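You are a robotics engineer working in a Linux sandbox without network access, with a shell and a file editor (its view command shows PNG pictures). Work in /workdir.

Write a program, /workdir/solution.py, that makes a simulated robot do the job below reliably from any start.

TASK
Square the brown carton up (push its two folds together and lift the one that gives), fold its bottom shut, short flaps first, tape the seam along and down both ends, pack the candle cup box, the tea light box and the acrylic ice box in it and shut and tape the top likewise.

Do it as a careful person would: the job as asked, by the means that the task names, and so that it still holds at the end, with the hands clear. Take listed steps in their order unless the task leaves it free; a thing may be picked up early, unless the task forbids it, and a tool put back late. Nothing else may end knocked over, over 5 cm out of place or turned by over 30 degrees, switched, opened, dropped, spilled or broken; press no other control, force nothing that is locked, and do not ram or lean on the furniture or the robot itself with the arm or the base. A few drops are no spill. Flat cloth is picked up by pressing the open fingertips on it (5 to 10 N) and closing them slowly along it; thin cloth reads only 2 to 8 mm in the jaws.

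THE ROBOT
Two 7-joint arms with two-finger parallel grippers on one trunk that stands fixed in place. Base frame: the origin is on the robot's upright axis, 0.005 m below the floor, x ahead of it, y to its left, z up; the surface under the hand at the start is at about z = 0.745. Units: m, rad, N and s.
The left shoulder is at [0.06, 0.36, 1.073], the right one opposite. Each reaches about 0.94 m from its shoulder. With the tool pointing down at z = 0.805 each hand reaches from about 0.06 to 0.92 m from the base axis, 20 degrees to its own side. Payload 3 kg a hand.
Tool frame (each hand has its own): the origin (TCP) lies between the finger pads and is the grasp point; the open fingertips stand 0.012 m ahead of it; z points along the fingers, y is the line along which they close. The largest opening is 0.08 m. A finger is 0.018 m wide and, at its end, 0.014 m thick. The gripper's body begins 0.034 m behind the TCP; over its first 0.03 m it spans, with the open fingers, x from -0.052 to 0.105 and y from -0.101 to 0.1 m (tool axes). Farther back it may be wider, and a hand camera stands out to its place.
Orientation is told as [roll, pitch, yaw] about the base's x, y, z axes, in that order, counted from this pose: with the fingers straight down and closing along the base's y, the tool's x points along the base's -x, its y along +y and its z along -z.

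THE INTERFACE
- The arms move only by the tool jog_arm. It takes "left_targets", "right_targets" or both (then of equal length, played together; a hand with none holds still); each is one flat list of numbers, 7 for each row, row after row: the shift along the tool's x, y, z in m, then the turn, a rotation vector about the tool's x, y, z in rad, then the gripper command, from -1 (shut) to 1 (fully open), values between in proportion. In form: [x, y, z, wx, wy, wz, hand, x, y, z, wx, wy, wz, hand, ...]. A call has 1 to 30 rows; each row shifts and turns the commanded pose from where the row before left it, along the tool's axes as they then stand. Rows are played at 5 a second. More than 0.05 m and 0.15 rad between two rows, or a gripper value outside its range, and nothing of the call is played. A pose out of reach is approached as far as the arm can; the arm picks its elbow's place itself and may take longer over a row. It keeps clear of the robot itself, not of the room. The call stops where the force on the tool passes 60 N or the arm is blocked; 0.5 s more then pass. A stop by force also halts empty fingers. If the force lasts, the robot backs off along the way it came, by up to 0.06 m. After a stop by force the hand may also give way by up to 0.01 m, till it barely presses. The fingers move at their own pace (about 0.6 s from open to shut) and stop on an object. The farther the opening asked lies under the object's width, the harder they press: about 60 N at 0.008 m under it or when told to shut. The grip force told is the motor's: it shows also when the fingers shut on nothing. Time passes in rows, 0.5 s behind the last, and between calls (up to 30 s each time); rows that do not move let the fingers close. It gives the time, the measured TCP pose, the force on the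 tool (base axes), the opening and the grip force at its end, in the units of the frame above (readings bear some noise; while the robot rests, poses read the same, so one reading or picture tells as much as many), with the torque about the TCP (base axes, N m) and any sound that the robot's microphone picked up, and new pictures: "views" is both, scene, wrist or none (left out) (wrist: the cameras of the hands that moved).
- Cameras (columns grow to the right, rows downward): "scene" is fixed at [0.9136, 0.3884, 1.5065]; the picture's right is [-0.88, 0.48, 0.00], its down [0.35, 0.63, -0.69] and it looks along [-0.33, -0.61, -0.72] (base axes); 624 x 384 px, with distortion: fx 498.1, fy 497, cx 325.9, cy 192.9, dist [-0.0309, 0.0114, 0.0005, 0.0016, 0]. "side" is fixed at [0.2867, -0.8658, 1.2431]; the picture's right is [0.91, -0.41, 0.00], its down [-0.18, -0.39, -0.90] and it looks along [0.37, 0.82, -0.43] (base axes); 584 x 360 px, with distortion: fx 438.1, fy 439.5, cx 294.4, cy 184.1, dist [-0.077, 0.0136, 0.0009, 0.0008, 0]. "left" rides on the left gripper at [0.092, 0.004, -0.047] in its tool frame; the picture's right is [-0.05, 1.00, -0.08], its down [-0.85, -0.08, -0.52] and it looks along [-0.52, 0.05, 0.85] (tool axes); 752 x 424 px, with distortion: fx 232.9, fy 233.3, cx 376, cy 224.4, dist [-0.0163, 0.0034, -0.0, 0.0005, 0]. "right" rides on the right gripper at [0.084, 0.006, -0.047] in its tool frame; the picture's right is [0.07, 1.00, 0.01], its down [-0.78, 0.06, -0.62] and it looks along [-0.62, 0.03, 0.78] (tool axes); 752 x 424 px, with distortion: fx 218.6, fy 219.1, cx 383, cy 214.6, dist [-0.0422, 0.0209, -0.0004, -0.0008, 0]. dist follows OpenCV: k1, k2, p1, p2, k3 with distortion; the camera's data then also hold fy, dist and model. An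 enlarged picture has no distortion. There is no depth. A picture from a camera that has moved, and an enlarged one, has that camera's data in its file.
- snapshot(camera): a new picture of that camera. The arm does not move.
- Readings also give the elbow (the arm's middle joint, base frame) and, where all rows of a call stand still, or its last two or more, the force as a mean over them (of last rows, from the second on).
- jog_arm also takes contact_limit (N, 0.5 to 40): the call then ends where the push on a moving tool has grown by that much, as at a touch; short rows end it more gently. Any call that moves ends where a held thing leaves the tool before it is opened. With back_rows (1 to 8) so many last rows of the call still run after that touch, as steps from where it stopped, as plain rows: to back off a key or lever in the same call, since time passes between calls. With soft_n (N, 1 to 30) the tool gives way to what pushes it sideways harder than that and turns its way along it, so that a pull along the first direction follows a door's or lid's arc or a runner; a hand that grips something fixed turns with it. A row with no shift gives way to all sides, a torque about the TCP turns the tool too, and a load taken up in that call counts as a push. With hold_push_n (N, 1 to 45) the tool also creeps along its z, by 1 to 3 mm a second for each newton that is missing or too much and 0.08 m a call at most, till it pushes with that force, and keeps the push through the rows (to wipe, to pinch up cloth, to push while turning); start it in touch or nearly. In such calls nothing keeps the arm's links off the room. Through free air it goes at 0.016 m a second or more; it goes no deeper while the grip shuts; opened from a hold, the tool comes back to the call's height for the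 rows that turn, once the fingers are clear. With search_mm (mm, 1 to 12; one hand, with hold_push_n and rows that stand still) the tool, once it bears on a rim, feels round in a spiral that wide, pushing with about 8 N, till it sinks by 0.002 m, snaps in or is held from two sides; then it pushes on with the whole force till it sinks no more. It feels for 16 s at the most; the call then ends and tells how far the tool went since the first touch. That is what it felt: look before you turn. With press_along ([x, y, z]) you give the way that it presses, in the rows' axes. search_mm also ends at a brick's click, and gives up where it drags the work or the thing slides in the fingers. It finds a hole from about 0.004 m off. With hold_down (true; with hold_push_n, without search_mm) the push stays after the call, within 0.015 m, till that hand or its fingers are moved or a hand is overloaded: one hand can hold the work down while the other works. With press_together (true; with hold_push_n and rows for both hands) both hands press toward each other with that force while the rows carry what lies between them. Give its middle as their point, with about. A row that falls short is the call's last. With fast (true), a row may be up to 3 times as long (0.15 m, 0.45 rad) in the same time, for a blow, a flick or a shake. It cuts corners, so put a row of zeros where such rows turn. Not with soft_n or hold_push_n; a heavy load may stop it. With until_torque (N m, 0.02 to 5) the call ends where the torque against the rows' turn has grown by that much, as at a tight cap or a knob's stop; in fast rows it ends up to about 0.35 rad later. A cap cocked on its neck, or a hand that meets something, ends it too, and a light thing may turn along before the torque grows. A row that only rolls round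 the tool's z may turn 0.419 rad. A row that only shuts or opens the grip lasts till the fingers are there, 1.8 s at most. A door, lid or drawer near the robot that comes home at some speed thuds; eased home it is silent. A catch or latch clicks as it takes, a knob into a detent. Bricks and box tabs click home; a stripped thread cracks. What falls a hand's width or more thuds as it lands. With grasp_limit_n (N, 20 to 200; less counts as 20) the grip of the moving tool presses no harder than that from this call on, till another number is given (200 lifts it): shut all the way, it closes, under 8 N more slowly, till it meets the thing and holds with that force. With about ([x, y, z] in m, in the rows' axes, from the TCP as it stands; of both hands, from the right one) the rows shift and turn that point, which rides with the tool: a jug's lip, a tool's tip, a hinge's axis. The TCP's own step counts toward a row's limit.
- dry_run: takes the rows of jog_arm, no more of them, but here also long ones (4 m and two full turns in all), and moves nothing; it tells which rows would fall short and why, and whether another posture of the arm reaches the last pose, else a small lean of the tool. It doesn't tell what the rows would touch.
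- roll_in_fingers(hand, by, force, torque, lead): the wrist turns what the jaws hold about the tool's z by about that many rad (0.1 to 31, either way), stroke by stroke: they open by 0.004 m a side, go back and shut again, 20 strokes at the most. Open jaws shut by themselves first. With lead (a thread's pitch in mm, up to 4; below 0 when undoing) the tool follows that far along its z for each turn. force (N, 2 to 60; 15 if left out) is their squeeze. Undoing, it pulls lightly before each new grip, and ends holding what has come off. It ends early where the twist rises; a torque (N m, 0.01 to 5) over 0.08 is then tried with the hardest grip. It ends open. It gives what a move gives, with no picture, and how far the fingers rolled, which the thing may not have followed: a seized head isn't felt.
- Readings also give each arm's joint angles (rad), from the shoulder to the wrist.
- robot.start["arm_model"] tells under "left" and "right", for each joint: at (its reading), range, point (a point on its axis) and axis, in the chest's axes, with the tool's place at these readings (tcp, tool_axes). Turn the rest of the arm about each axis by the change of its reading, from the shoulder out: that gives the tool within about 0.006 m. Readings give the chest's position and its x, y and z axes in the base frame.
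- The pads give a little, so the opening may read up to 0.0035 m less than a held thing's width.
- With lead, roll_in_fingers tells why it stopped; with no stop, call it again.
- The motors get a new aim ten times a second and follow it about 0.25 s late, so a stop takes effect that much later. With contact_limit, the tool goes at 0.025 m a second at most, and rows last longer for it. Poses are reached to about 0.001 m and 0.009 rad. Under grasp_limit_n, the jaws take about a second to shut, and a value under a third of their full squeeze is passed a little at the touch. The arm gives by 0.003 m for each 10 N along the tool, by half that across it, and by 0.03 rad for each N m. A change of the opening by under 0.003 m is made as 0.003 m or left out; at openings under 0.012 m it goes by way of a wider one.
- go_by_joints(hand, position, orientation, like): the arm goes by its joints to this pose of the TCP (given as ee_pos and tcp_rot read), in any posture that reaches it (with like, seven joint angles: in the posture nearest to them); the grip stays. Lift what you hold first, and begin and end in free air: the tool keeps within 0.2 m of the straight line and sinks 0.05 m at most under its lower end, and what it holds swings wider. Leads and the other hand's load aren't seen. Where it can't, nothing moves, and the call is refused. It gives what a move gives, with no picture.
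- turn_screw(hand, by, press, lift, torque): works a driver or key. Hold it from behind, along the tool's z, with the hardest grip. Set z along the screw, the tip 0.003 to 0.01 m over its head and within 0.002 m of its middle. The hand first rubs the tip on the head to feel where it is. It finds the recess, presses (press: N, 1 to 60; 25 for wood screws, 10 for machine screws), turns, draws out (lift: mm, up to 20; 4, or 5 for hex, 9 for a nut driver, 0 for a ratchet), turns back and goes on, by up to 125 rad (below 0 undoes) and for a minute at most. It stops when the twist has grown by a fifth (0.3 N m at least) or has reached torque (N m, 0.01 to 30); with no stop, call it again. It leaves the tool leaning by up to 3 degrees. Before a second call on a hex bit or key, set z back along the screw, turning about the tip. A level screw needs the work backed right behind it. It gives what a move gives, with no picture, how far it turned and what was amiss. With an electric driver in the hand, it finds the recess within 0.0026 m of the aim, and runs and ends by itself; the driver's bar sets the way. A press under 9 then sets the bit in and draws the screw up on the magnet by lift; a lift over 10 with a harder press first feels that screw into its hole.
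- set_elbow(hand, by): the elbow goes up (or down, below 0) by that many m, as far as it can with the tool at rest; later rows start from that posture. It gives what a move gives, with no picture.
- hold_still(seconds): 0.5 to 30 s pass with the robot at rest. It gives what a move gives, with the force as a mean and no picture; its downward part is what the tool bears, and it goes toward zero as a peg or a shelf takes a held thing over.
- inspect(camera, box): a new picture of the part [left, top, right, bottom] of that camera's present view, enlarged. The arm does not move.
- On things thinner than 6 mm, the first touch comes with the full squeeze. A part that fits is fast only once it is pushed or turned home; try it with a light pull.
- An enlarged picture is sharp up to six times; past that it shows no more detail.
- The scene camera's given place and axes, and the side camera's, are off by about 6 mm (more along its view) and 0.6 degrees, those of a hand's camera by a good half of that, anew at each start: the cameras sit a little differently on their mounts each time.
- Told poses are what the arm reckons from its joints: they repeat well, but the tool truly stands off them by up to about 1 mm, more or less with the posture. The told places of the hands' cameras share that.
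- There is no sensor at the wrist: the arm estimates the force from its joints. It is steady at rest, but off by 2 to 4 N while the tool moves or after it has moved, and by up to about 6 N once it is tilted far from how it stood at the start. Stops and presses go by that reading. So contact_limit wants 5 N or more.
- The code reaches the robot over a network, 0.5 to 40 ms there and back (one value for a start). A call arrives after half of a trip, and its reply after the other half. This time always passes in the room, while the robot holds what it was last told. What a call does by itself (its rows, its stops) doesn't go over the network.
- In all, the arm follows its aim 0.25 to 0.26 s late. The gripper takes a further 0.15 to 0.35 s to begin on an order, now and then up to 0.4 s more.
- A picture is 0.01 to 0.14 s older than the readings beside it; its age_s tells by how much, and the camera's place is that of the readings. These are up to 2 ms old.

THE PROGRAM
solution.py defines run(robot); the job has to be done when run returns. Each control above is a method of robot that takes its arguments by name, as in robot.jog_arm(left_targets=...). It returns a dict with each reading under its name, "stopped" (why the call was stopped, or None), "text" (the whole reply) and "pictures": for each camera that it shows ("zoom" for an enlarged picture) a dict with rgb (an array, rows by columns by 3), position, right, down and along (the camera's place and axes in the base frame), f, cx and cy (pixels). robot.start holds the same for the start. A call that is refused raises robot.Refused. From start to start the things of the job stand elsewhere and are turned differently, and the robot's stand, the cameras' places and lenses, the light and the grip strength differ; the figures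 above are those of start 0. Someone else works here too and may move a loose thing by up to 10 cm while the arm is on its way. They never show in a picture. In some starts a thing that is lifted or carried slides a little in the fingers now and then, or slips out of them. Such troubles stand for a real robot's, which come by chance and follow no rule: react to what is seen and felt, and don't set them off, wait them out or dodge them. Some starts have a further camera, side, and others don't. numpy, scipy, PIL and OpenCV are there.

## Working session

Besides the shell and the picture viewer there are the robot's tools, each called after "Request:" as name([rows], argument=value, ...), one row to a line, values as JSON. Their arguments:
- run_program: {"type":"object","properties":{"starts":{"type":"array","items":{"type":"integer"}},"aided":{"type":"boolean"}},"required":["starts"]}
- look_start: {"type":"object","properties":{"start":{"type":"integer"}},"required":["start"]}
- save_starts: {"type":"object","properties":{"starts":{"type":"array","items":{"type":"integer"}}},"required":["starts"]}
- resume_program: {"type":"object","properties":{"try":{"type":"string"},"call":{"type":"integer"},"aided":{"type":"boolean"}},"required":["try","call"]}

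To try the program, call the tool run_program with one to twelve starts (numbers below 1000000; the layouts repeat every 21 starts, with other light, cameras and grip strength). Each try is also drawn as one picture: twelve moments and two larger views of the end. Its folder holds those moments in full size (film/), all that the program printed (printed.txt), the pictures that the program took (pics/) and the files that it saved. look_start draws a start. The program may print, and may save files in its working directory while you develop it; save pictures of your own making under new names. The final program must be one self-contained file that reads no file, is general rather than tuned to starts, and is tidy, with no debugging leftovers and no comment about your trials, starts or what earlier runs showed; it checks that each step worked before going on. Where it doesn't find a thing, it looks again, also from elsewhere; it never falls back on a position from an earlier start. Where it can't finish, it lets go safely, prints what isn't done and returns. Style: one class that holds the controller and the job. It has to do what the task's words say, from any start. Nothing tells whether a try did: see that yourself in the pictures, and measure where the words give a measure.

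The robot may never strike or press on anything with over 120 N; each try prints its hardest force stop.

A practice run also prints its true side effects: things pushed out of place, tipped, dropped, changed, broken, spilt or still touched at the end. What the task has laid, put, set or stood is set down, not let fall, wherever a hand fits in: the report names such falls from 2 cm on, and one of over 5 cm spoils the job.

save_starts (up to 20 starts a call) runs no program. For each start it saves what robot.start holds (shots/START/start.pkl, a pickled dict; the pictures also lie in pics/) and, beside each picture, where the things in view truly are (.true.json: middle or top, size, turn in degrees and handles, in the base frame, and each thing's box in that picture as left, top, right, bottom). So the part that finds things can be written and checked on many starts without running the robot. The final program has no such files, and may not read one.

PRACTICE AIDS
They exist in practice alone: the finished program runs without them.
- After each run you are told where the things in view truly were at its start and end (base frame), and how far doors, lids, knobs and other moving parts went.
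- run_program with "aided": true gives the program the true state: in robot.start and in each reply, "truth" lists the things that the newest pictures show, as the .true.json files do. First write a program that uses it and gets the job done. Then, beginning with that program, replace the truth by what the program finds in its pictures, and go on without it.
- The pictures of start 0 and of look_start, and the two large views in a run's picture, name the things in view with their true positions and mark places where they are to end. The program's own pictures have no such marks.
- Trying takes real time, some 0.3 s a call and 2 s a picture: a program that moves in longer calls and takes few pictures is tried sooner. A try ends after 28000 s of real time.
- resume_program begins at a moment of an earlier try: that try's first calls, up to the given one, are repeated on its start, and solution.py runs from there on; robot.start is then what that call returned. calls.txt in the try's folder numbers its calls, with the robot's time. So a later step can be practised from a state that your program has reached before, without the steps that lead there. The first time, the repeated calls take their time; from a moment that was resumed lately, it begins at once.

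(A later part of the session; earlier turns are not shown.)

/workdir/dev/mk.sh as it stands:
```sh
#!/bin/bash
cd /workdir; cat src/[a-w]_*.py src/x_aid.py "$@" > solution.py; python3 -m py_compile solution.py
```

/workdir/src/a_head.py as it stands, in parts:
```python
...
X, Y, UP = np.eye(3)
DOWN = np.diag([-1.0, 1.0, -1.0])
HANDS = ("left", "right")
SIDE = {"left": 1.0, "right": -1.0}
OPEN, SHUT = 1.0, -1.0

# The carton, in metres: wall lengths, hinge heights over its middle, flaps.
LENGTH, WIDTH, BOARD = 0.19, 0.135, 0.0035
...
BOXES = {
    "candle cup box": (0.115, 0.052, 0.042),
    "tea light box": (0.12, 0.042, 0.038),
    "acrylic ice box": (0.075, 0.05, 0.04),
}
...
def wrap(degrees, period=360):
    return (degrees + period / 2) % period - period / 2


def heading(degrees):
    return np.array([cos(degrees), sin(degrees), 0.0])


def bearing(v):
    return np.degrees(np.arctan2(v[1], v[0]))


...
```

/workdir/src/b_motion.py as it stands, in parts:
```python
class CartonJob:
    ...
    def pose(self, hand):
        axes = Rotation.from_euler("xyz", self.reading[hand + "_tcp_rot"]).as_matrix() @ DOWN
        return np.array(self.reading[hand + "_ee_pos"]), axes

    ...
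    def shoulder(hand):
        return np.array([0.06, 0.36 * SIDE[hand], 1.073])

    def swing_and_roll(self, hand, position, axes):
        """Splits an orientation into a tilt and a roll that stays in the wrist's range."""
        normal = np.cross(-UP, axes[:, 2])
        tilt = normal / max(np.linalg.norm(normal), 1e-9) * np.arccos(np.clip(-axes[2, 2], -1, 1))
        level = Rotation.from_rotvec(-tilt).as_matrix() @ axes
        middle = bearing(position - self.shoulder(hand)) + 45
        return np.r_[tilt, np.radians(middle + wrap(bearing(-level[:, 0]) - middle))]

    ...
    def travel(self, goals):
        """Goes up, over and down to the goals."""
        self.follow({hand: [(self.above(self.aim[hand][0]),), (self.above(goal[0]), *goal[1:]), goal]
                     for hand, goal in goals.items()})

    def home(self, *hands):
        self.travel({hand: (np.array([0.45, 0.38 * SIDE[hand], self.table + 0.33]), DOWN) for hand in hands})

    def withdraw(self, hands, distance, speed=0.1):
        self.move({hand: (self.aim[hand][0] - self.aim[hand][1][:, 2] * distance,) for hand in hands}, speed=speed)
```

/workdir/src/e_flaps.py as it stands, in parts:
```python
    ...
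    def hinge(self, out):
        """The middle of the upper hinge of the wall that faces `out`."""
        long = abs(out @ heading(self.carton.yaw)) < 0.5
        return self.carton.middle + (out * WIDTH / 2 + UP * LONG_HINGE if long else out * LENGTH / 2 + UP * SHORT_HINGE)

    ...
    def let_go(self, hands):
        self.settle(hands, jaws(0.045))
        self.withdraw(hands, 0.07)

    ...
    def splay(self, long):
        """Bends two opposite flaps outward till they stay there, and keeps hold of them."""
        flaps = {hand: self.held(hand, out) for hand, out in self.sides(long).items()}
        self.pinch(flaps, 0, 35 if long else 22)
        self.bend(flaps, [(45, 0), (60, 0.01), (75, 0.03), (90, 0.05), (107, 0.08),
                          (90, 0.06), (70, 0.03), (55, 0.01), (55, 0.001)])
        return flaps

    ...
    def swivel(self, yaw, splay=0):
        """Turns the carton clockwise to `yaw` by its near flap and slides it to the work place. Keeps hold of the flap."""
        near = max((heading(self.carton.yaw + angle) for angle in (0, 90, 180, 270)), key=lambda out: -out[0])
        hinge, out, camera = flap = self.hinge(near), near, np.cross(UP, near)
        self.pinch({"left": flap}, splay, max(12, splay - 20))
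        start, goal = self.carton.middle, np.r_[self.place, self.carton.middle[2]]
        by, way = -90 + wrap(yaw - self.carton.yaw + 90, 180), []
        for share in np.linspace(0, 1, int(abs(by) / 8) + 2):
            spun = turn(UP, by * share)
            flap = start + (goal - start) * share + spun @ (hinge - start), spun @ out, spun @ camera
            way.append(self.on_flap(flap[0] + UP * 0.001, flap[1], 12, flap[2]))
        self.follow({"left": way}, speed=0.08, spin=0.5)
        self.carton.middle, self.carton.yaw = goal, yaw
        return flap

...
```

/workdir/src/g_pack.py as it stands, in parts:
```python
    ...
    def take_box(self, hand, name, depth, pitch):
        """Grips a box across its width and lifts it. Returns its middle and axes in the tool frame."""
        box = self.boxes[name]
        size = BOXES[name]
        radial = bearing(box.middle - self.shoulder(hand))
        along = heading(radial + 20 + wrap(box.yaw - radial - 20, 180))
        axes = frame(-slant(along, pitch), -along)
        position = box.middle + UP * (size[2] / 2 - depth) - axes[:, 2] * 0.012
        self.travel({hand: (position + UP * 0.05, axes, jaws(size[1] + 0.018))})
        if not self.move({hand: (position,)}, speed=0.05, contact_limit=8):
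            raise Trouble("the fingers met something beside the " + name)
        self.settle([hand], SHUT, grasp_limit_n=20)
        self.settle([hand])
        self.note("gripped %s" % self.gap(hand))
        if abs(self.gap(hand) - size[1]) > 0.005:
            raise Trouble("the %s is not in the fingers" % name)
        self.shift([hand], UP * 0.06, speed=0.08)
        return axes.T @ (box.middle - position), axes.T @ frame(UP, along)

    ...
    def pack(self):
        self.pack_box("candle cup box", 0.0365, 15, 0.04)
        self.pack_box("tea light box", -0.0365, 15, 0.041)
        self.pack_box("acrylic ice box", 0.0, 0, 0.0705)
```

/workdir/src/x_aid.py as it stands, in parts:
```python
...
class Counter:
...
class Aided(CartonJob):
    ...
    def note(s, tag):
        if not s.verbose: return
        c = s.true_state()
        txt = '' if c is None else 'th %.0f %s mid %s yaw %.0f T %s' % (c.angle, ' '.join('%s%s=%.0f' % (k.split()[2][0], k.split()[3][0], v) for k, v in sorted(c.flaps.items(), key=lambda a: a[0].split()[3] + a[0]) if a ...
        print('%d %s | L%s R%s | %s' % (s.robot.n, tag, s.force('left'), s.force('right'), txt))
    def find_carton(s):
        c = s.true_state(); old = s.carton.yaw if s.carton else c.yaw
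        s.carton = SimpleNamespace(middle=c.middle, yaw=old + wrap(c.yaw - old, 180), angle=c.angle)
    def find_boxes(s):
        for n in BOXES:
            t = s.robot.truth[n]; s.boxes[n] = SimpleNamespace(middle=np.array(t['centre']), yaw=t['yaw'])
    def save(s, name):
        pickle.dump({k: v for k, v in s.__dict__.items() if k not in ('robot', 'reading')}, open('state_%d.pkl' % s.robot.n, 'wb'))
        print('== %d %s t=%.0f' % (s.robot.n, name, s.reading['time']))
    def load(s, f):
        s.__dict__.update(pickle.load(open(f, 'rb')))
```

```bash
cd /workdir && cat dev/lib.py && for f in e4 e5 e6 e7 e8; do echo "#### $f"; cat dev/$f.py; done
```

```text
import numpy as np, cv2, time, pickle
from scipy.spatial.transform import Rotation as Rot, Slerp
np.set_printoptions(precision=4, suppress=True, linewidth=200)
DOWN = np.diag([-1.0, 1.0, -1.0])
def unit(v):
    v=np.asarray(v,float); return v/np.linalg.norm(v)
def Rz(a): return Rot.from_euler('z',a).as_matrix()
def Rax(ax,a): return Rot.from_rotvec(unit(ax)*a).as_matrix()
def frame(z,x=None,y=None):
    z=unit(z)
    if x is not None:
        x=np.asarray(x,float); x=unit(x-z*(x@z)); y=np.cross(z,x)
    else:
        y=np.asarray(y,float); y=unit(y-z*(y@z)); x=np.cross(y,z)
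    return np.column_stack([x,y,z])
def to_rpy(R): return Rot.from_matrix(R@DOWN.T).as_euler('xyz')
def from_rpy(r): return Rot.from_euler('xyz',r).as_matrix()@DOWN
class Bot:
    def __init__(s,robot):
        s.r=robot; s.last=robot.start; s.truth={}
        s.cmd={}; s.grip={}; s.quiet=False; s.short=False
        s.take(robot.start)
        for h in('left','right'):
            s.sync(h); s.grip[h]=1.0 if s.last[h+'_finger_gap']>0.075 else (-1.0 if s.last[h+'_finger_force']>5 else s.last[h+'_finger_gap']/0.04-1)
    def take(s,o):
        if 'left_ee_pos' in o: s.last=o
        t=o.get('truth')
        if t:
            if isinstance(t,dict): t=t.get('things',[])
            for x in t: s.truth[x['name']]=x
        return o
    def pose(s,h): return np.array(s.last[h+'_ee_pos']),from_rpy(s.last[h+'_tcp_rot'])
    def sync(s,h): s.cmd[h]=s.pose(h)
    def F(s,h): return np.array(s.last[h+'_ft_force'])
    def show(s,tag=''):
        o=s.last
        print(tag,'t=%.1f'%o['time'],'stopped',o.get('stopped'))
        for h in('left','right'):
            print('   ',h[0],np.array(o[h+'_ee_pos']),np.array(o[h+'_tcp_rot']),'F',np.array(o[h+'_ft_force']),'M',np.array(o[h+'_moment']),'gap',o[h+'_finger_gap'],o[h+'_finger_force'],'q',np.round(o[h+'_joint angles'],2))
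    def play(s,paths,**kw):
        """paths: hand -> list of (p,R,grip), equal length"""
        n=len(next(iter(paths.values())))
        for i in range(0,n,30):
            args={}
            for h,P in paths.items():
                p,R=s.cmd[h]; rows=[]
                for (q,S,g) in P[i:i+30]:
                    rows+= list(R.T@(q-p))+list(Rot.from_matrix(R.T@S).as_rotvec())+[g]
                    p,R=q,S
                args[h+'_targets']=[float(x) for x in rows]
                s.cmd[h]=(p,R); s.grip[h]=g
            k=dict(kw)
            if i+30<n: k.pop('views',None)
            o=s.take(s.r.jog_arm(**args,**k))
            s.short='out of reach' in o['text']
            if o['stopped'] or s.short:
                for h in paths: s.sync(h)
                if s.short: print('SHORT',[l[:200] for l in o['text'].split('\n') if 'out of reach' in l])
                elif not s.quiet: print('STOP',o['stopped'][:90])
                return o
            odd=[l[:200] for l in o['text'].split('\n') if not l.startswith(('time','left_','right_','chest','left joints allow','right joints allow','stops so far'))]
            if odd: print('NOTE',odd)
            for h in paths:
                e=np.linalg.norm(s.pose(h)[0]-s.cmd[h][0])
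                if e>0.02: print('OFF',h,e); s.sync(h)
        return o
    def move(s,left=None,right=None,step=0.04,turn=0.14,n=None,**kw):
        T={h:t for h,t in(('left',left),('right',right)) if t is not None}
        N=1; full={}
        for h,t in T.items():
            p0,R0=s.cmd[h]
            t=list(t)+[None]*(3-len(t))
            p=p0 if t[0] is None else np.array(t[0],float); R=R0 if t[1] is None else t[1]; g=s.grip[h] if t[2] is None else t[2]
            full[h]=(p,R,g)
            N=max(N,int(np.ceil(np.linalg.norm(p-p0)/step)),int(np.ceil(Rot.from_matrix(R0.T@R).magnitude()/turn)))
        N=max(N,n or 1); paths={}
        for h,(p,R,g) in full.items():
            p0,R0=s.cmd[h]; w=Rot.from_matrix(R0.T@R).as_rotvec()
            paths[h]=[(p0+(p-p0)*k/N,R0@Rot.from_rotvec(w*k/N).as_matrix(),g) for k in range(1,N+1)]
        return s.play(paths,**kw)
    def snap(s,c): return s.take(s.r.snapshot(camera=c))['pictures'][c]
def project(pic,P):
    P=np.atleast_2d(np.asarray(P,float))-pic['position']
    z=P@pic['along']; x=P@pic['right']/z; y=P@pic['down']/z
    d=pic.get('dist')
    if d is not None:
        r2=x*x+y*y; k=1+d[0]*r2+d[1]*r2*r2
        x,y=x*k+2*d[2]*x*y+d[3]*(r2+2*x*x), y*k+d[2]*(r2+2*y*y)+2*d[3]*x*y
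    return np.stack([pic['cx']+pic['f']*x,pic['cy']+pic.get('fy',pic['f'])*y],-1)
def zoom_at(b,cam,P,rad):
    pic=b.last_pic[cam]
def cam_in_tool(b,h):
    pic=b.r.start['pictures'].get(h) if b.r.start.get('pictures') else None
    if pic is None:
        pic=b.snap(h); p,R=b.pose(h)
    else:
        p=np.array(b.r.start[h+'_ee_pos']); R=from_rpy(b.r.start[h+'_tcp_rot'])
    return R.T@(pic['position']-p), R.T@np.column_stack([pic['right'],pic['down'],pic['along']])
def look_pose(b,h,pos,along,down):
    t,C=cam_in_tool(b,h)
    W=frame(along,y=down); R=W@C.T
    return np.array(pos)-R@t,R
def zoom(b,cam,P,rad):
    pic=b.snap(cam); uv=project(pic,P)[0]; d=np.linalg.norm(np.array(P)-pic['position']); r=rad/d*pic['f']
    H,W=pic['rgb'].shape[:2]
    box=[int(max(0,uv[0]-r*W/H)),int(max(0,uv[1]-r)),int(min(W,uv[0]+r*W/H)),int(min(H,uv[1]+r))]
    return b.r.inspect(camera=cam,box=box)['pictures']['zoom']
UP=np.array([0,0,1.0])
def angles(b,cam='scene',tag=''):
    b.truth={k:v for k,v in b.truth.items() if 'carton' not in k}
    for c in cam.split(): b.snap(c)
    t=b.truth
    s=' '.join('%s=%.0f'%(''.join(w[:2] if i==0 else w[0] for i,w in enumerate(k.split()[2:])),v['now']) for k,v in sorted(t.items()) if 'now' in v and (abs(v['now'])>0.7 or 'wall' in k) and k not in('brown carton back wall',) and not (k=='brown carton right wall' and 'brown carton left wall' in t))
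    c=t.get('brown carton',{})
    print('##',tag,s,c.get('centre'),c.get('yaw'),c.get('tilt'))
def carton_frame(b):
    t=b.truth; c=np.array(t['brown carton']['centre']); a=np.radians(t['brown carton']['yaw'])
    ex=np.array([np.cos(a),np.sin(a),0]); c[2]=t['brown carton']['foot_top_z'][0]
    return c,ex,np.cross(UP,ex)
def lean(out,t,cam_out=True):
    """tool pointing down, its top leaning toward out by t"""
    z=-(np.cos(t)*UP+np.sin(t)*out)
    return frame(z,x=(out*np.cos(t)-UP*np.sin(t))*(1 if cam_out else -1))
def tcp_for(R,world,local): return np.array(world)-R@np.array(local)
ROLLER=np.array([-0.1785,-0.030,0.0])
def gun_R(d,toward,phi):
    """d: roller axis (tool z), toward: direction to the surface"""
    d=unit(d); m=np.cross(d,toward)*1.0
    u=np.cos(phi)*toward+np.sin(phi)*m
    return frame(d,x=-u)
def pick_gun(b,g,yaw):
    u=np.array([np.cos(yaw),np.sin(yaw),0]); n=np.cross(UP,u)
    R=Rz(yaw)@DOWN; p=g-0.037*u-0.0205*n+UP*0.001
    b.move(right=(p+UP*0.1,R,0.5)); b.move(right=(p,),step=0.02)
    b.move(right=(None,None,-1.0),n=2); b.show('gripped')
    b.move(right=(p+UP*0.15,),step=0.02); b.show('lifted')
    return p,R
r_=np.radians
A_,B_=0.19,0.135
def model(th,fl):
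    """centres in carton frame (s along front wall, t to the top, n inward); fl: flap angles"""
    w=np.array([np.cos(th),0,np.sin(th)]); S=np.array([1.,0,0]); T=np.array([0,1.,0]); N=np.array([0,0,1.]); m=np.array([np.sin(th),0,-np.cos(th)])
    o=N*0.00175; W={'front':(o,N,0.0503),'back':(o+w*B_,-N,0.0503),'left':(o-S*A_/2+w*B_/2,m,0.046),'right':(o+S*A_/2+w*B_/2,-m,0.046)}
    out={}
    for k,(c,i,h) in W.items():
        out['brown carton' if k=='front' else 'brown carton %s wall'%k]=c-i*0.00175
        for e,sg in(('top',1),('bottom',-1)):
            n='brown carton %s %s flap'%(k,e); a=r_(fl.get(n,0))
            out[n]=c+T*sg*(h+0.0342*np.cos(a))+i*(0.0342*np.sin(a)-0.00175)
    return out
def true_pose(b,cams='scene side left right'):
    b.truth={k:v for k,v in b.truth.items() if 'carton' not in k}
    for c in cams.split():
        try: b.snap(c)
        except Exception: pass
    t=b.truth; fl={k:v['now'] for k,v in t.items() if 'flap' in k}
    th=[t[k]['now'] for k in('brown carton left wall','brown carton right wall') if k in t]+[180-t[k]['now'] for k in('brown carton back wall',) if k in t]
    th=r_(th[0]); M=model(th,fl); K=[k for k in M if k in t]
    X=np.array([M[k] for k in K]); Y=np.array([t[k]['centre'] for k in K])
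    R=Rot.align_vectors(Y-Y.mean(0),X-X.mean(0))[0].as_matrix(); o=Y.mean(0)-R@X.mean(0)
    mid=o+R@(np.array([np.cos(th),0,np.sin(th)])*B_/2+[0,0,0.00175])
    print('   th %.1f'%np.degrees(th),' '.join('%s%s=%.0f'%(k.split()[2][0],k.split()[3][0],v) for k,v in sorted(fl.items(),key=lambda a:a[0].split()[3]+a[0]) if abs(v)>0.7),'mid',np.round(mid,3),'yaw %.0f'%np.degrees(np.arctan2(R[1,0],R[0,0])),'T',np.round(R[:,1],2),'err %.3f'%np.abs(X@R.T+o-Y).max())
    return mid,R,th,fl
def push_pose(mid,out,half,hz,ang,r,lam,g=0.3,side=0.0):
    """pose whose fingertip touches the flap, folded by ang, at r from its hinge"""
    R=lean(out,r_(lam)); a=r_(ang); d=UP*np.cos(a)-out*np.sin(a); n=out*np.cos(a)+UP*np.sin(a)
    pts=[R@np.array(p) for p in([0.0065,0,0.012],[-0.0065,0,0.012],[0.009,0,0.0095],[-0.009,0,0.0095])]
    p=min(pts,key=lambda p:p@n)
    return (mid+out*half+UP*hz+d*r+n*0.0035-p+np.cross(UP,out)*side,R,g)
ROLLER=np.array([-0.1807,-0.0327,0.0])
TIP=np.array([[0.0065,0,0.012],[-0.0065,0,0.012],[0.009,0,0.0095],[-0.009,0,0.0095]])
def touch_pose(point,normal,R,g):
    """fingertips on the plane through point, facing against normal"""
    k=min((TIP@R.T)@normal); c=R[:,2]*0.012
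    return (point-c+normal*(c@normal-k),R,g)
#### e4
A_,B_=0.19,0.135
def run(robot):
    b=Bot(robot)
    tip=np.array([-0.009,0,0.0095]); r=np.radians
    c,ex,ey=carton_frame(b)
    def edge(l): return 0.0155*np.sin(r(l))+0.0025*np.cos(r(l))+0.0004
    RL=lean(-ex,r(10)); RR=lean(ex,r(20))
    pl=c-ex*0.105+UP*edge(10); pr=c+ex*0.24+UP*0.0082
    b.move(left=(tcp_for(RL,pl+UP*0.03,tip),RL,0.0),right=(tcp_for(RR,pr+UP*0.03,tip),RR,0.0))
    b.move(left=(tcp_for(RL,pl,tip),),right=(tcp_for(RR,pr,tip),),step=0.015)
    A=c-ex*0.095+UP*0.0035; H=c+ex*0.095+UP*0.0035
    def go(th,pre,ll,lr,hl=None,step=0.008):
        hl=hl or edge(ll)
        t=r(th); RL=lean(-ex,r(ll)); RR=lean(ex,r(lr))
        w=ex*np.cos(t)+UP*np.sin(t)
        pl=A+UP*(hl-0.0035)+ex*(pre/2+((hl-0.0035)/np.tan(t)-0.0035/np.sin(t) if th>50 else 0))
        C=H+w*B_; u=unit(C-A)
        pr=C-u*pre/2
        l=(tcp_for(RL,pl,tip),RL,0.0)
        b.move(left=l,right=(tcp_for(RR,pr,tip),RR,0.0),step=step,turn=0.05)
        b.move(left=l,n=3)
        FL,FR=b.F('left'),b.F('right')
        angles(b,tag='%d L %.1f %.1f R %.1f %.1f'%(th,FL@ex,FL[2],FR@ex,FR[2]))
        return b.truth['brown carton left wall']['now']
    go(2,0,10,20); go(2,0.018,10,20,step=0.003); go(6,0.018,10,20,step=0.003)
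    if go(15,0.012,10,20)<5: return
    go(30,0.007,10,20); go(45,0.005,12,25); go(60,0.004,25,35); go(72,0.004,35,45,0.022); go(82,0.004,45,50,0.04); go(90,0.004,52,55,0.055)
    b.snap('side')
    for th in(80,70,60,50,40,30):
        go(th,0.0,52 if th>60 else 25,55 if th>60 else 30,0.055 if th>60 else None)
    b.move(left=(b.cmd['left'][0]-ex*0.03+UP*0.03,),right=(b.cmd['right'][0]+ex*0.05+UP*0.03,)); angles(b)
#### e5
A_,B_=0.19,0.135
def run(robot):
    b=Bot(robot)
    tip=np.array([-0.009,0,0.0095]); r=np.radians
    angles(b)
    c,ex,ey=carton_frame(b); c[2]=0.745
    def edge(l): return 0.0155*np.sin(r(l))+0.0025*np.cos(r(l))+0.0004
    A=c-ex*0.095+UP*0.0035; H=c+ex*0.095+UP*0.0035
    def go(th,rad,ll,lr,step=0.008):
        t=r(th); RR=lean(ex,r(lr))
        w=ex*np.cos(t)+UP*np.sin(t)
        l=None
        if ll:
            hl=edge(ll); RL=lean(-ex,r(ll))
            pl=A+UP*(hl-0.0035)+ex*((hl-0.0035)/np.tan(t)-0.0035/np.sin(t))
            l=(tcp_for(RL,pl,tip),RL,0.0)
        pr=H+w*(B_-rad)+UP*0.003-ex*0.002
        b.move(left=l,right=(tcp_for(RR,pr,tip),RR,0.0),step=step,turn=0.05)
        b.move(right=(None,),n=3)
        FL,FR=b.F('left'),b.F('right')
        angles(b,tag='%d L %.1f %.1f R %.1f %.1f'%(th,FL@ex,FL[2],FR@ex,FR[2]))
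    go(60,0,25,30); go(72,0,31,30); go(83,0.001,31,30)
    b.move(left=(b.cmd['left'][0]-ex*0.03+UP*0.02,)); angles(b); b.move(left=(b.cmd['left'][0]-ex*0.1+UP*0.2,lean(-ex,0)))
    for th in(92,104,116,128,140,150): go(th,0.001,0,25)
    b.take(robot.hold_still(seconds=2))
    for th in(140,128,116,104,92): go(th,-0.012,0,25)
    b.move(right=(b.cmd['right'][0]+UP*0.04,),step=0.01); angles(b)
#### e6
def run(robot):
    b=Bot(robot)
    b.move(left=([0.45,0.3,1.05],DOWN,1.0),right=(b.cmd['right'][0]+UP*0.1,Rz(r_(66))@DOWN,1.0))
    mid,C,th,fl=true_pose(b,'scene side'); S,T,N=C.T
    w=S*np.cos(th)+N*np.sin(th)
    hinge=mid+w*B_/2-T*0.0503
    be=r_(45); z=T*np.cos(be)-N*np.sin(be); R=frame(z,x=S); p=hinge-z*0.056
    b.move(right=(p-z*0.06+UP*0.05,R,1.0)); b.move(right=(p-T*0.04-UP*0.012,)); b.move(right=(p-UP*0.012,),step=0.02); b.move(right=(p,),step=0.02)
    b.move(right=(None,None,-1.0),n=2); b.show('pinched'); true_pose(b,'scene side')
    R2=Rax(S,r_(-60))@R
    b.move(right=(np.array([p[0],p[1],0.745+0.25]),R2),step=0.02); b.show('up'); true_pose(b,'scene side')
    b.move(right=(np.array([p[0],p[1],0.745+0.225]),Rax(S,r_(-50))@R),step=0.01); b.show('down'); true_pose(b,'scene side')
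    b.move(right=(None,None,-0.3),n=2); b.move(right=(b.cmd['right'][0]+UP*0.06,),step=0.02); true_pose(b,'scene side')
#### e7
def run(robot):
    b=Bot(robot)
    b.move(right=(b.cmd['right'][0]+UP*0.03+[0,-0.08,0],))
    mid,C,th0,fl=true_pose(b,'scene side')
    S0=unit([C[0,0],C[1,0],0])
    def hands(mid,S,th,lam,up=0.0,g=None):
        N=np.cross(S,-UP); w=S*np.cos(th)+N*np.sin(th); m=S*np.sin(th)-N*np.cos(th); out={}
        for h,sg in(('left',-1),('right',1)):
            d=UP*np.cos(lam)+sg*m*np.sin(lam)
            out[h]=(mid+sg*S*A_/2+sg*m*0.00175+UP*(0.046+up)+d*0.05,frame(-d,x=-w),g)
        return out
    lam=r_(10)
    b.move(**hands(mid,S0,th0,lam,0.06,0.0)); b.move(**hands(mid,S0,th0,lam),step=0.02)
    b.move(**hands(mid,S0,th0,lam,0,-1.0),n=2); b.show('pinched'); true_pose(b,'scene side')
    lam=r_(25); b.move(**hands(mid,S0,th0,lam,0.05),step=0.02)
    mid=np.array([0.5,-0.1,mid[2]]); S=unit([0,-1,0]); b.move(**hands(mid,S,th0,lam,0.05),step=0.02)
    last=np.degrees(th0)
    def to(t):
        nonlocal last
        n=int(abs(t-last)/5)+1; P=[hands(mid,S,r_(a),lam,0.05,-1.0) for a in np.linspace(last,t,n+1)[1:]]; P+=P[-1:]*3; last=t
        o=b.play({h:[p[h] for p in P] for h in('left','right')})
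        print(t,'L',b.F('left'),np.array(o['left_moment']),'R',b.F('right'),np.array(o['right_moment']),o['left_finger_gap'],o['right_finger_gap']); true_pose(b,'scene side')
        return not(o['stopped'] or b.short)
    for t in(40,90,115,135,155,168):
        if not to(t): return
    to(90); lam=r_(12)
    b.move(**hands(mid,S,r_(90),lam,0.002),step=0.01); b.move(**hands(mid,S,r_(90),lam,0.002,0.0),n=2); true_pose(b,'scene side')
    b.move(**hands(mid,S,r_(90),r_(20),0.08,0.0)); true_pose(b,'scene side')
#### e8
def run(robot):
    b=Bot(robot)
    mid,C,th0,fl=true_pose(b,'scene side')
    S=unit([C[0,0],C[1,0],0]); N=np.cross(S,-UP)
    tipo=np.array([0.0065,0,0.012]); tipi=np.array([-0.009,0,0.0095])
    def push(out,half,hz,ang,r,lam,g=0.3):
        """pose whose fingertip touches the flap, folded by ang, at r from its hinge"""
        R=lean(out,r_(lam)); a=r_(ang); d=UP*np.cos(a)-out*np.sin(a); n=out*np.cos(a)+UP*np.sin(a)
        pts=[R@np.array(p) for p in([0.0065,0,0.012],[-0.0065,0,0.012],[0.009,0,0.0095],[-0.009,0,0.0095])]
        c=R@np.array([0,0,0.012]); k=min((p-c)@n for p in pts)
        return (mid+out*half+UP*hz+d*r+n*(0.0035-k)-c,R,g)
    def both(*a): return dict(left=push(-S,A_/2,0.046,*a),right=push(S,A_/2,0.046,*a))
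    P=both(-35,0.05,35)
    b.move(**{h:(v[0]+UP*0.06,v[1],v[2]) for h,v in P.items()}); b.move(**P)
    for a in[(0,0.05,40),(30,0.04,50),(60,0.024,57),(90,0.02,57),(105,0.019,57),(122,0.018,55)]:
        b.move(**both(*a),step=0.008); b.move(left=(None,),n=3); print(a,b.F('left'),b.F('right')); true_pose(b,'scene side')
    b.move(**both(90,0.02,57),step=0.004);b.move(**both(60,0.02,57),step=0.004); true_pose(b,'scene side')
    b.move(left=(b.cmd['left'][0]+UP*0.1-S*0.05,),right=(b.cmd['right'][0]+UP*0.1+S*0.05,)); true_pose(b,'scene side')
```

```bash
cd /workdir && for f in e10 e11 e17 e18 e19 e20 t2; do echo "#### $f"; cat dev/$f.py; done; cat dev/kin.py dev/vt.py
```

```text
#### e10
def run(robot):
    b=Bot(robot)
    mid,C,th0,fl=true_pose(b,'scene side')
    S=unit([C[0,0],C[1,0],0]); N=np.cross(S,-UP)
    if N[0]<0: N=-N
    b.move(right=([0.45,-0.4,1.05],DOWN,1.0))
    R=frame(-UP,x=-N)
    P=lambda h: mid-N*0.02+UP*(0.046+h+0.012)
    b.move(left=(P(0.12),R,1.0)); b.move(left=(P(0.045),))
    for h in(0.0,-0.02,-0.033,-0.041):
        b.move(left=(P(h),),step=0.008); b.move(left=(None,),n=3); print(h,b.F('left')); true_pose(b,'scene side left')
    b.move(left=(P(0.1),),step=0.02); true_pose(b,'scene side left')
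    # turn the carton by a long flap
    Rp=frame(-UP,y=-N) if frame(-UP,y=-N)[1,0]>0 else frame(-UP,y=N)
    p=mid+N*(B_/2+0.00175)+UP*(0.0503+0.05)
    b.move(left=(p+UP*0.06,Rp,0.0)); b.move(left=(p,),step=0.02); b.move(left=(None,None,-1.0),n=2)
    Q=Rz(np.pi/2)
    m2=np.array([0.54,-0.1,mid[2]])
    path=[(mid+(m2-mid)*k/14+Rz(np.pi/2*k/14)@(p-mid)+UP*0.002,Rz(np.pi/2*k/14)@Rp,-1.0) for k in range(1,15)]
    b.play({'left':path}); b.move(left=(b.cmd['left'][0]-UP*0.002,None,0.0),n=2); b.show()
    b.move(left=(b.cmd['left'][0]+UP*0.07,)); true_pose(b,'scene side left')
#### e11
def run(robot):
    b=Bot(robot)
    mid,C,th0,fl=true_pose(b,'scene side')
    S=unit([C[0,0],C[1,0],0]); N=np.cross(UP,S)
    if N[1]<0: N=-N
    def st(tag):
        b.move(left=(None,),n=3); print(tag,b.F('left'),b.F('right'),end=''); true_pose(b,'scene side')
    A=lambda *a: push_pose(mid,N,B_/2,0.0503,*a); Bq=lambda *a: push_pose(mid,-N,B_/2,0.0503,*a)
    p=A(-25,0.055,30)
    b.move(left=(p[0]+UP*0.08,p[1],0.3)); b.move(left=p)
    R=frame(-UP,x=-N); P=lambda h: mid-N*0.032+UP*(0.046+0.0035+h+0.012)
    b.move(right=(P(0.12),R,1.0)); b.move(right=(P(0.04),)); b.move(right=(P(-0.032),),step=0.01); st('hold')
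    for a,h in[((0,0.058,32),-0.032),((20,0.055,35),-0.032),((33,0.052,38),-0.032),((45,0.05,40),-0.012),((70,0.042,42),-0.006),((92,0.035,42),-0.006),((98,0.035,42),-0.006)]:
        o=b.move(left=A(*a),right=(P(h),),step=0.008)
        if a[0]in(20,33,45,98): st(a)
        if o['stopped']: return
    b.move(right=(P(0.12),),step=0.02); st('out')
    p=Bq(-25,0.055,30)
    b.move(right=(p[0]+UP*0.09,p[1],0.3)); b.move(right=p)
    for a in[(0,0.058,32),(20,0.055,35),(45,0.048,38),(70,0.04,38),(92,0.035,38),(98,0.035,38)]:
        o=b.move(right=Bq(*a),step=0.008)
        if a[0]in(20,45,98): st(a)
        if o['stopped']: return
    b.move(left=A(60,0.04,40),right=Bq(60,0.04,38),step=0.008)
    b.move(left=(b.cmd['left'][0]+UP*0.1+N*0.05,),right=(b.cmd['right'][0]+UP*0.1-N*0.05,),step=0.02); st('free')
#### e17
ROLLER=np.array([-0.1807,-0.0327,0.0])
def run(robot):
    b=Bot(robot); b.quiet=True
    b.move(left=(b.cmd['left'][0]+[0.06,0,0],),step=0.01); print(b.F('left'))
    mid,C,th0,fl=true_pose(b,'scene side')
    S=unit([C[0,0],C[1,0],0]); S*=np.sign(S[0]); N=np.cross(UP,S)
    def at(x,z,a):
        R=gun_R(N,-UP,r_(a)); return (mid+S*x+UP*z-R@ROLLER,R)
    cur=[0.13,0.007,10]
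    def go(x,z,a,step=0.008):
        c=np.array(cur); t=np.array([x,z,a]); n=int(max(np.hypot(*(t-c)[:2])/step,abs(t-c)[2]/5))+1
        b.play({'right':[at(*(c+(t-c)*k/n))+(-1.0,) for k in range(1,n+1)]}); cur[:]=t
        p,R=b.pose('right'); q=p+R@ROLLER-mid
        print(x,z,a,'| %.4f %.4f'%(q@S,q[2]),b.F('right'))
        assert not b.short and np.linalg.norm(b.F('right'))<30
    b.move(right=([0.6,-0.42,1.05],DOWN)); b.move(right=([0.6,-0.3,1.1],at(0,0,-70)[1])); b.move(right=at(0.14,0.1,10))
    b.move(right=at(*cur))
    go(0.115,0.007,10); go(0.104,0.007,10,0.004); go(0.104,0.048,10); go(0.104,0.066,10,0.005); go(0.091,0.069,10,0.005); go(0.089,0.0635,10,0.003)
    go(-0.005,0.0635,10)
    b.move(left=(b.cmd['left'][0]+UP*0.06,),step=0.02)
    RL=lean(N,r_(15)); tip=np.array([0,0,0.012]); P=lambda h: tcp_for(RL,mid+S*0.06+UP*(0.0538+h+0.002),tip)
    b.move(left=(b.cmd['left'][0]+N*0.2+UP*0.03,RL,-0.3))
    go(-0.088,0.062,-45)
    b.move(left=(P(0.08)+N*0.12,)); b.move(left=(P(0.03),)); b.move(left=(P(-0.005),),step=0.01); print(b.F('left'))
    go(-0.097,0.061,-52,0.004); go(-0.117,0.064,-62,0.005); go(-0.117,0.041,-65); go(-0.106,0.041,-65,0.004);  go(-0.106,0.005,-65)
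    zoom(b,'side',mid+UP*0.03-S*0.09,0.08)
    for a in(-50,-42,-36,-30,-24):
        go(-0.107,0.005,a)
        if 'snap' in b.last['text'] or np.linalg.norm(b.F('right'))>15: break
    zoom(b,'side',mid+UP*0.03-S*0.09,0.08)
    go(-0.13,0.01,cur[2]); b.move(left=(b.cmd['left'][0]+UP*0.1+N*0.2,)); go(-0.13,0.15,-10,0.03)
    zoom(b,'side',mid+UP*0.03,0.1); zoom(b,'scene',mid+UP*0.03,0.1); true_pose(b,'scene side')
#### e18
def run(robot):
    b=Bot(robot)
    b.move(right=([0.6,-0.3,1.1],gun_R([0,1,0],-UP,r_(-70)))); b.move(right=([0.6,-0.42,1.05],DOWN))
    p=np.array([0.6586,-0.5069,0.7754]); R=Rz(r_(61))@DOWN
    b.move(right=(p+UP*0.08,R)); b.move(right=(p,),step=0.015); b.move(right=(None,None,0.3),n=2); b.move(right=(p+UP*0.22,DOWN*1,0.3) if 0 else (p+UP*0.22,))
    mid,C,th0,fl=true_pose(b,'scene side')
    S=unit([C[0,0],C[1,0],0]); S*=np.sign(S[0]); N=np.cross(UP,S); z0=mid[2]-0.119
    def both(h,al,sq):
        c=np.r_[mid[:2],z0+h]
        RL=lean(N,r_(65),False)
        RR=Rax(N,r_(al))@lean(-N,r_(50+65*al/180))
        return dict(left=touch_pose(c+N*(0.071-sq),N,RL,-0.9),right=touch_pose(c-N*(0.071-sq),-N,RR,1.0))
    P=both(0.099,0,-0.03)
    b.move(left=(P['left'][0]+UP*0.15+N*0.05,lean(N,r_(20))@Rz(0) if 0 else DOWN),right=(P['right'][0]+UP*0.15-N*0.05,Rz(r_(60))@DOWN))
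    b.move(**{h:(v[0]+UP*0.12,v[1],v[2]) for h,v in P.items()}); b.move(**P); b.show()
    b.move(**both(0.099,0,0.003),step=0.006); b.move(left=(None,),n=3); print(b.F('left'),b.F('right'))
    b.move(**both(0.165,0,0.003),step=0.015)
    for a0 in(0,60,120):
        Ps=[both(0.165,a,0.003) for a in np.linspace(a0,a0+60,11)[1:]]
        b.play({h:[p[h] for p in Ps] for h in('left','right')}); print(b.F('left'),b.F('right'),end=''); true_pose(b,'scene side')
        if b.short: return
    b.move(**both(0.075,180,0.003),step=0.012); b.show(); true_pose(b,'scene side')
    b.move(**both(0.075,180,-0.03),step=0.012); b.move(**both(0.28,180,-0.06)); true_pose(b,'scene side')
#### e19
def run(robot):
    b=Bot(robot)
    mid,C,th0,fl=true_pose(b,'scene side')
    S=unit([C[0,0],C[1,0],0]); S*=np.sign(S[0]); N=np.cross(UP,S); z0=mid[2]-0.119
    def both(h,al,sq):
        c=np.r_[mid[:2],z0+h]
        return {k:touch_pose(c+o*(0.071-sq),o,Rax(N,r_(al))@lean(o,r_(77+26*al/180)),1.0) for k,o in(('left',N),('right',-N))}
    def st(t):
        b.move(left=(None,),n=3); print(t,b.F('left'),b.F('right'),end=''); return true_pose(b,'scene side')
    P=both(0.11,0,-0.03)
    b.move(left=(P['left'][0]+UP*0.17+N*0.05,Rz(r_(-60))@DOWN),right=(P['right'][0]+UP*0.17-N*0.05,Rz(r_(60))@DOWN))
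    b.move(**{h:(v[0]+UP*0.12,v[1],v[2]) for h,v in P.items()}); b.move(**P); b.show()
    sq=0.005
    b.move(**both(0.11,0,sq),step=0.008); st('sq')
    b.move(**both(0.17,0,sq),step=0.015); m=st('lift')[0]
    if m[2]<mid[2]+0.01: return
    for a0 in(0,60,120):
        Ps=[both(0.17,a,sq) for a in np.linspace(a0,a0+60,11)[1:]]
        b.play({h:[p[h] for p in Ps] for h in('left','right')}); m=st(a0+60)[0]; b.show()
        if b.short: return
    b.move(**both(0.08,180,sq),step=0.015); st('low')
    b.move(**both(0.062,180,sq),step=0.005,contact_limit=8); st('down')
    b.move(**both(0.062,180,-0.03),step=0.012); b.move(**both(0.28,180,-0.06)); st('free')
#### e20
def run(robot):
    b=Bot(robot); b.quiet=True
    mid,C,th0,fl=true_pose(b,'scene side')
    S=unit([C[0,0],C[1,0],0]); S*=np.sign(S[0]); N=np.cross(UP,S); z0=mid[2]-0.0538
    def st(t):
        b.move(left=(None,),n=3); print(t,b.F('left'),b.F('right'),end=''); return true_pose(b,'scene side')
    b.move(left=([0.55,0.25,1.05],Rz(r_(90))@DOWN),right=([0.6,-0.25,1.05],Rz(r_(-90))@DOWN)); b.move(left=([0.55,0.3,1.05],DOWN,0.0))
    R=frame(-UP,x=N)
    for x in(0.062,0.05):
        p=mid-N*(0.0675+x); p[2]=z0+0.15
        b.move(right=(p+UP*0.08,R,-0.5)); b.move(right=(p,))
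        b.move(right=(p-UP*0.125,),step=0.01,contact_limit=6); print(x,'flap top at z',-(z0+0.1716-b.pose('right')[0][2])); st('slot')
        zoom(b,'scene',mid+UP*0.1-N*0.06,0.1)
        b.move(right=(b.cmd['right'][0]+UP*0.18,))
    mid,C,th0,fl=st('clear'); S=unit([C[0,0],C[1,0],0]); S*=np.sign(S[0]); N=np.cross(UP,S)
    def hands(a,up,g,back=0):
        out={}
        for h,o in(('left',N),('right',-N)):
            d=UP*np.cos(r_(a))+o*np.sin(r_(a))
            out[h]=(mid+o*0.0675+UP*(0.0503+up)+d*(0.052+back),frame(-d,x=-S),g)
        return out
    b.move(right=([0.6,-0.3,1.05],DOWN,1.0))
    def pre(up,g):
        out={}
        for h,o in(('left',N),('right',-N)):
            d=UP*np.cos(r_(35))+o*np.sin(r_(35))
            out[h]=(mid+o*0.0675+UP*(0.0503+0.052)+d*up,frame(-d,x=-S),g)
        return out
    b.move(**pre(0.08,0.5)); b.move(**pre(0,0.5),step=0.02); b.move(**hands(35,0,-1.0),n=5); b.move(left=(None,),n=3); st('pinch')
    last=35
    for a,up in((55,0.0),(75,0.02),(90,0.05),(100,0.07),(110,0.09),(120,0.11)):
        P=[hands(last+(a-last)*k/4,up,-1.0) for k in range(1,5)]; last=a
        o=b.play({h:[p[h] for p in P] for h in('left','right')}); st(a); print(np.array(b.last['left_moment']),b.last['left_finger_gap'])
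        if o['stopped'] or b.short or abs(b.F('left')).max()>25: break
    for a in(80,60): b.move(**hands(a,0.05,-1.0))
    b.move(**hands(55,0.001,-1.0),step=0.01); b.move(**hands(55,0.001,0.2),n=3); b.move(**hands(55,0.0,0.2,0.07)); st('free')
#### t2
def gun_pose(mid,S,x,z,a):
    N=np.cross(UP,S); u=-UP*cos(a)-S*sin(a); R=frame(N,-u)
    return (mid+S*x+UP*z-R@ROLLER,R)
def dry(j,hand,way):
    rows=j.rows({hand:way},2.0,3.0)[hand]
    o=j.robot.dry_run(**{hand+'_targets':j.targets(j.aim[hand],rows[:30])})
    return o['text'],len(rows)
def run(robot):
    j=Aided(Counter(robot,0)); j.table=0.74
    j.home(*HANDS); j.move({'left':(np.array([0.4,0.55,1.1]),)})
    j.move({'right':(np.array([0.52,-0.42,1.1]),gun_pose(np.zeros(3),X,0,0,-70)[1])}); print(j.reading['right_joint angles'])
    log=open('dry.txt','w'); Ys=(40,30,20,10,0,-10,-20,-30); print(Ys)
    for y in(0.05,-0.05,-0.15,-0.25):
        for x in(0.46,0.49,0.52,0.55,0.58,0.62,0.66):
            s=''
            for h in(0.119,0.054):
                for yaw in Ys:
                    way=[gun_pose(np.array([x,y,0.74+h]),heading(yaw),*a) for a in((.13,.11,5),(.104,.007,5),(.104,.066,5),(-.005,.0635,5),(-.088,.062,-45),(-.117,.064,-56),(-.106,.005,-56),(-.107,.005,-32))]
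                    t,n=dry(j,'right',way); log.write('%s %s %s %s %d %s\n'%(x,y,h,yaw,n,t.replace('\n',' | ')))
                    s+='.' if 'short' in t else '#'
                s+=' '
            print(x,y,s)
import numpy as np
from scipy.spatial.transform import Rotation as Rot
class Arm:
    def __init__(s,start,h):
        m=start['arm_model'][h]
        s.q0=np.array(m['at']); s.ax=np.array(m['axis']); s.ax/=np.linalg.norm(s.ax,axis=1)[:,None]
        C=np.array(start['chest axes']).T; o=np.array(start['chest position'])
        s.ax=s.ax@C.T; s.pt=np.array(m['point'])@C.T+o; s.tcp=C@np.array(m['tcp'])+o
        s.R=Rot.from_matrix(C@np.array(m['tool_axes']).T).as_matrix(); s.lo,s.hi=np.array(m['range']).T
    def fk(s,q):
        R=np.eye(3); t=np.zeros(3); A=[];P=[]
        S=Rot.from_rotvec(s.ax*(np.asarray(q)-s.q0)[:,None]).as_matrix()
        for i in range(7):
            A.append(R@s.ax[i]); P.append(R@s.pt[i]+t)
            t=t+R@(s.pt[i]-S[i]@s.pt[i]); R=R@S[i]
        return R@s.tcp+t,R@s.R,np.array(A),np.array(P)
    def ik(s,p,R,q,it=60,null=0.1):
        q=np.array(q,float); mid=(s.lo+s.hi)/2; half=(s.hi-s.lo)/2
        for k in range(it):
            pp,RR,A,P=s.fk(q)
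            e=np.r_[p-pp,0.3*Rot.from_matrix(R@RR.T).as_rotvec()]
            J=np.vstack([np.cross(A,pp-P).T,0.3*A.T])
            Ji=J.T@np.linalg.inv(J@J.T+1e-4*np.eye(6))
            u=(q-mid)/half
            g=-null*u**5*(k<it-8)
            dq=Ji@e+(np.eye(7)-Ji@J)@g
            dq*=min(1,0.3/(np.abs(dq).max()+1e-9))
            q=np.clip(q+dq,s.lo,s.hi)
            if np.abs(dq).max()<2e-4: break
        pp,RR,_,_=s.fk(q)
        return q,np.linalg.norm(p-pp)+0.3*Rot.from_matrix(R@RR.T).magnitude()
    def margin(s,q): return np.minimum(q-s.lo,s.hi-q).min()
    def best(s,p,R,n=12,seed=0):
        rng=np.random.default_rng(seed); out=[]
        for i in range(n):
            q,e=s.ik(p,R,s.q0+(rng.normal(size=7)*0.8 if i else 0))
            if e<1e-3: out.append((s.margin(q),q))
        return sorted(out,key=lambda a:-a[0])
import json,cv2,numpy as np
np.set_printoptions(precision=4,suppress=True,linewidth=200)
def load(f):
    f=f.replace('.png','').replace('.json','')
    p=json.load(open(f+'.json'))
    for k in('position','right','down','along','dist'):
        if k in p: p[k]=np.array(p[k],float)
    p['rgb']=cv2.imread(f+'.png')[:,:,::-1].copy(); return p
def rays(p,uv):
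    uv=np.atleast_2d(np.array(uv,float))
    K=np.array([[p['f'],0,p['cx']],[0,p.get('fy',p['f']),p['cy']],[0,0,1]])
    xy=cv2.undistortPoints(uv[:,None],K,p.get('dist',np.zeros(5)))[:,0]
    d=p['along']+xy[:,:1]*p['right']+xy[:,1:]*p['down']; return d/np.linalg.norm(d,axis=1)[:,None]
def onz(p,uv,z):
    d=rays(p,uv); return p['position']+d*((z-p['position'][2])/d[:,2])[:,None]
def tri(obs):
    A=np.zeros((3,3)); b=np.zeros(3)
    for p,uv in obs:
        d=rays(p,uv)[0]; M=np.eye(3)-np.outer(d,d); A+=M; b+=M@p['position']
    return np.linalg.solve(A,b)
def project(pic,P):
    P=np.atleast_2d(np.asarray(P,float))-pic['position']
    z=P@pic['along']; x=P@pic['right']/z; y=P@pic['down']/z
    d=pic.get('dist')
    if d is not None:
        r2=x*x+y*y; k=1+d[0]*r2+d[1]*r2*r2
        x,y=x*k+2*d[2]*x*y+d[3]*(r2+2*x*x), y*k+d[2]*(r2+2*y*y)+2*d[3]*x*y
    return np.stack([pic['cx']+pic['f']*x,pic['cy']+pic.get('fy',pic['f'])*y],-1)
def ortho(p,o,u,v,ru,rv,res):
    U,V=np.meshgrid(np.arange(ru[0],ru[1],res),np.arange(rv[1],rv[0],-res))
    P=np.array(o)+U.reshape(-1,1)*u+V.reshape(-1,1)*v
    uv=project(p,P).reshape(U.shape+(2,)).astype(np.float32)
    return cv2.remap(p['rgb'],uv[...,0],uv[...,1],cv2.INTER_LINEAR)
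def grid(im,ru,rv,res,step=0.02):
    im=im.copy()
    for a in np.arange(np.ceil(ru[0]/step)*step,ru[1],step):
        x=int(round((a-ru[0])/res)); im[:,min(x,im.shape[1]-1)]=im[:,min(x,im.shape[1]-1)]//2+np.array([0,60,120],np.uint8); cv2.putText(im,'%d'%round(a*1000),(x+2,12),0,0.4,(0,0,255),1)
    for a in np.arange(np.ceil(rv[0]/step)*step,rv[1],step):
        y=int(round((rv[1]-a)/res)); y=min(y,im.shape[0]-1); im[y]=im[y]//2+np.array([0,60,120],np.uint8); cv2.putText(im,'%d'%round(a*1000),(2,y-2),0,0.4,(0,0,255),1)
    return im
```

View /workdir/start0/pics/000_scene.png

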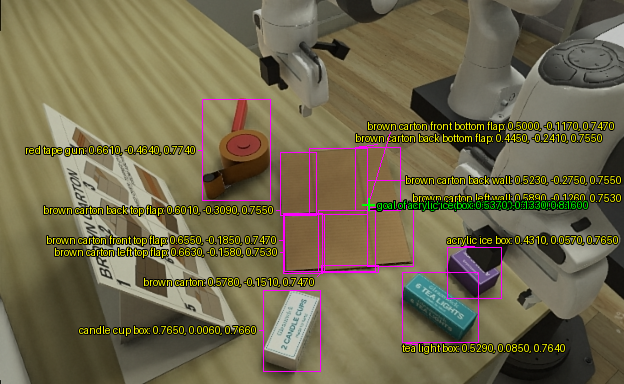

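```bash
cd /workdir && python3 -c "
import pickle,numpy as np
s=pickle.load(open('shots/0/start.pkl','rb'))
for h in('left','right'):
    m=s['arm_model'][h]; print(h,np.round(m['range'],2).tolist()); print(np.round(m['axis'],2).tolist())
print(s.keys())
"; cat runs/042_start0/calls.txt | tail -5 | cut -c1-200; ls runs | tail -14
```

```text
left [[-2.86, 2.86], [-1.73, 1.73], [-2.86, 2.86], [0.1, 3.04], [-2.86, 2.86], [-0.58, 3.12], [-3.65, 2.08]]
[[0.0, 0.0, -1.0], [0.25, 0.97, 0.0], [-0.02, 0.01, -1.0], [0.34, 0.94, -0.0], [-0.75, 0.27, 0.61], [0.34, 0.94, 0.0], [-0.0, 0.0, 1.0]]
right [[-2.86, 2.86], [-1.73, 1.73], [-2.86, 2.86], [0.1, 3.04], [-2.86, 2.86], [-0.58, 3.12], [-3.65, 2.08]]
[[0.0, 0.0, 1.0], [-0.08, 1.0, 0.0], [0.1, 0.01, 0.99], [-0.12, 0.99, 0.0], [0.75, 0.09, -0.65], [-0.12, 0.99, 0.0], [-0.0, 0.0, -1.0]]
dict_keys(['stopped', 'text', 'time', 'left_ee_pos', 'left_tcp_rot', 'left_ft_force', 'left_moment', 'left_finger_gap', 'left_finger_force', 'left_joint angles', 'left_elbow', 'right_ee_pos', 'right_tcp_rot', 'right_ft_force', 'right_moment', 'right_finger_gap', 'right_finger_force', 'right_joint angles', 'right_elbow', 'chest position', 'chest axes', 'pictures', 'arm_model'])
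370 329.4 s jog_arm
371 330.3 s jog_arm
372 331.4 s jog_arm
373 331.4 s snapshot
374 331.4 s snapshot
032_start0
033_start0
034_start0
035_start0
036_start0
037_start0
038_start0
039_start0
040_start0
041_start0
042_start0
043_start0
044_start16
045_start0
```

```bash
cd /workdir && python3 - <<'E'
import re
p='src/b_motion.py'; s=open(p).read()
s=s.replace("middle = bearing(position - self.shoulder(hand)) + 45","middle = bearing(position - self.shoulder(hand)) - 45 * SIDE[hand]")
old=s[s.index("    def home(self"):s.index("    def withdraw")]
new='''    def home(self, *hands):
        """Brings hands aside, and unwinds an arm whose shoulder has twisted on the way."""
        self.travel({hand: (np.array([0.47, 0.38 * SIDE[hand], self.table + 0.33]), DOWN) for hand in hands})
        for hand in hands:
            if abs(self.reading[hand + "_joint angles"][2]) > 0.6:
                self.reading = self.robot.go_by_joints(hand=hand, position=self.aim[hand][0].tolist(),
                                                       orientation=[0, 0, 0], like=REST)
                self.aim[hand] = self.pose(hand)

'''
s=s.replace(old,new); open(p,'w').write(s)
p='src/a_head.py'; s=open(p).read()
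s=s.replace("OPEN, SHUT = 1.0, -1.0\n","OPEN, SHUT = 1.0, -1.0\nREST = [0.0, -0.3, 0.0, 2.4, 0.0, 1.0, 0.0]\n"); open(p,'w').write(s)
p='src/e_flaps.py'; s=open(p).read()
s=s.replace("self.hinge(near), near, np.cross(UP, near)","self.hinge(near), near, np.cross(near, UP)"); open(p,'w').write(s)
p='src/g_pack.py'; s=open(p).read()
s=s.replace("along = heading(radial + 20 + wrap(box.yaw - radial - 20, 180))","middle = radial - 20 * SIDE[hand]\n        along = heading(middle + wrap(box.yaw - middle, 180))"); open(p,'w').write(s)
E
cat > dev/t1.py <<'E'

def run(robot):
    j=Aided(Counter(robot,374)); j.table=0.7433; j.find_carton(); j.find_boxes(); j.place=np.array([0.57,-0.13])
    print(j.reading['left_joint angles'],j.reading['right_joint angles'])
    j.home(*HANDS)
    print(j.reading['left_joint angles'],j.reading['right_joint angles'])
    j.swivel(-90); j.note('turned'); j.let_go(['left']); j.home('left'); j.find_carton(); j.save('turned')
    j.splay(False); j.note('splayed'); j.let_go(HANDS); j.home(*HANDS); j.note('free'); j.find_carton(); j.find_boxes(); j.save('pack')
    j.pack(); j.find_carton(); j.save('packed')
    print([(n,j.robot.truth[n]['centre'],j.robot.truth[n]['yaw'],j.robot.truth[n]['tilt']) for n in BOXES])
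E
dev/mk.sh dev/t1.py
```

```text
(no output)
```

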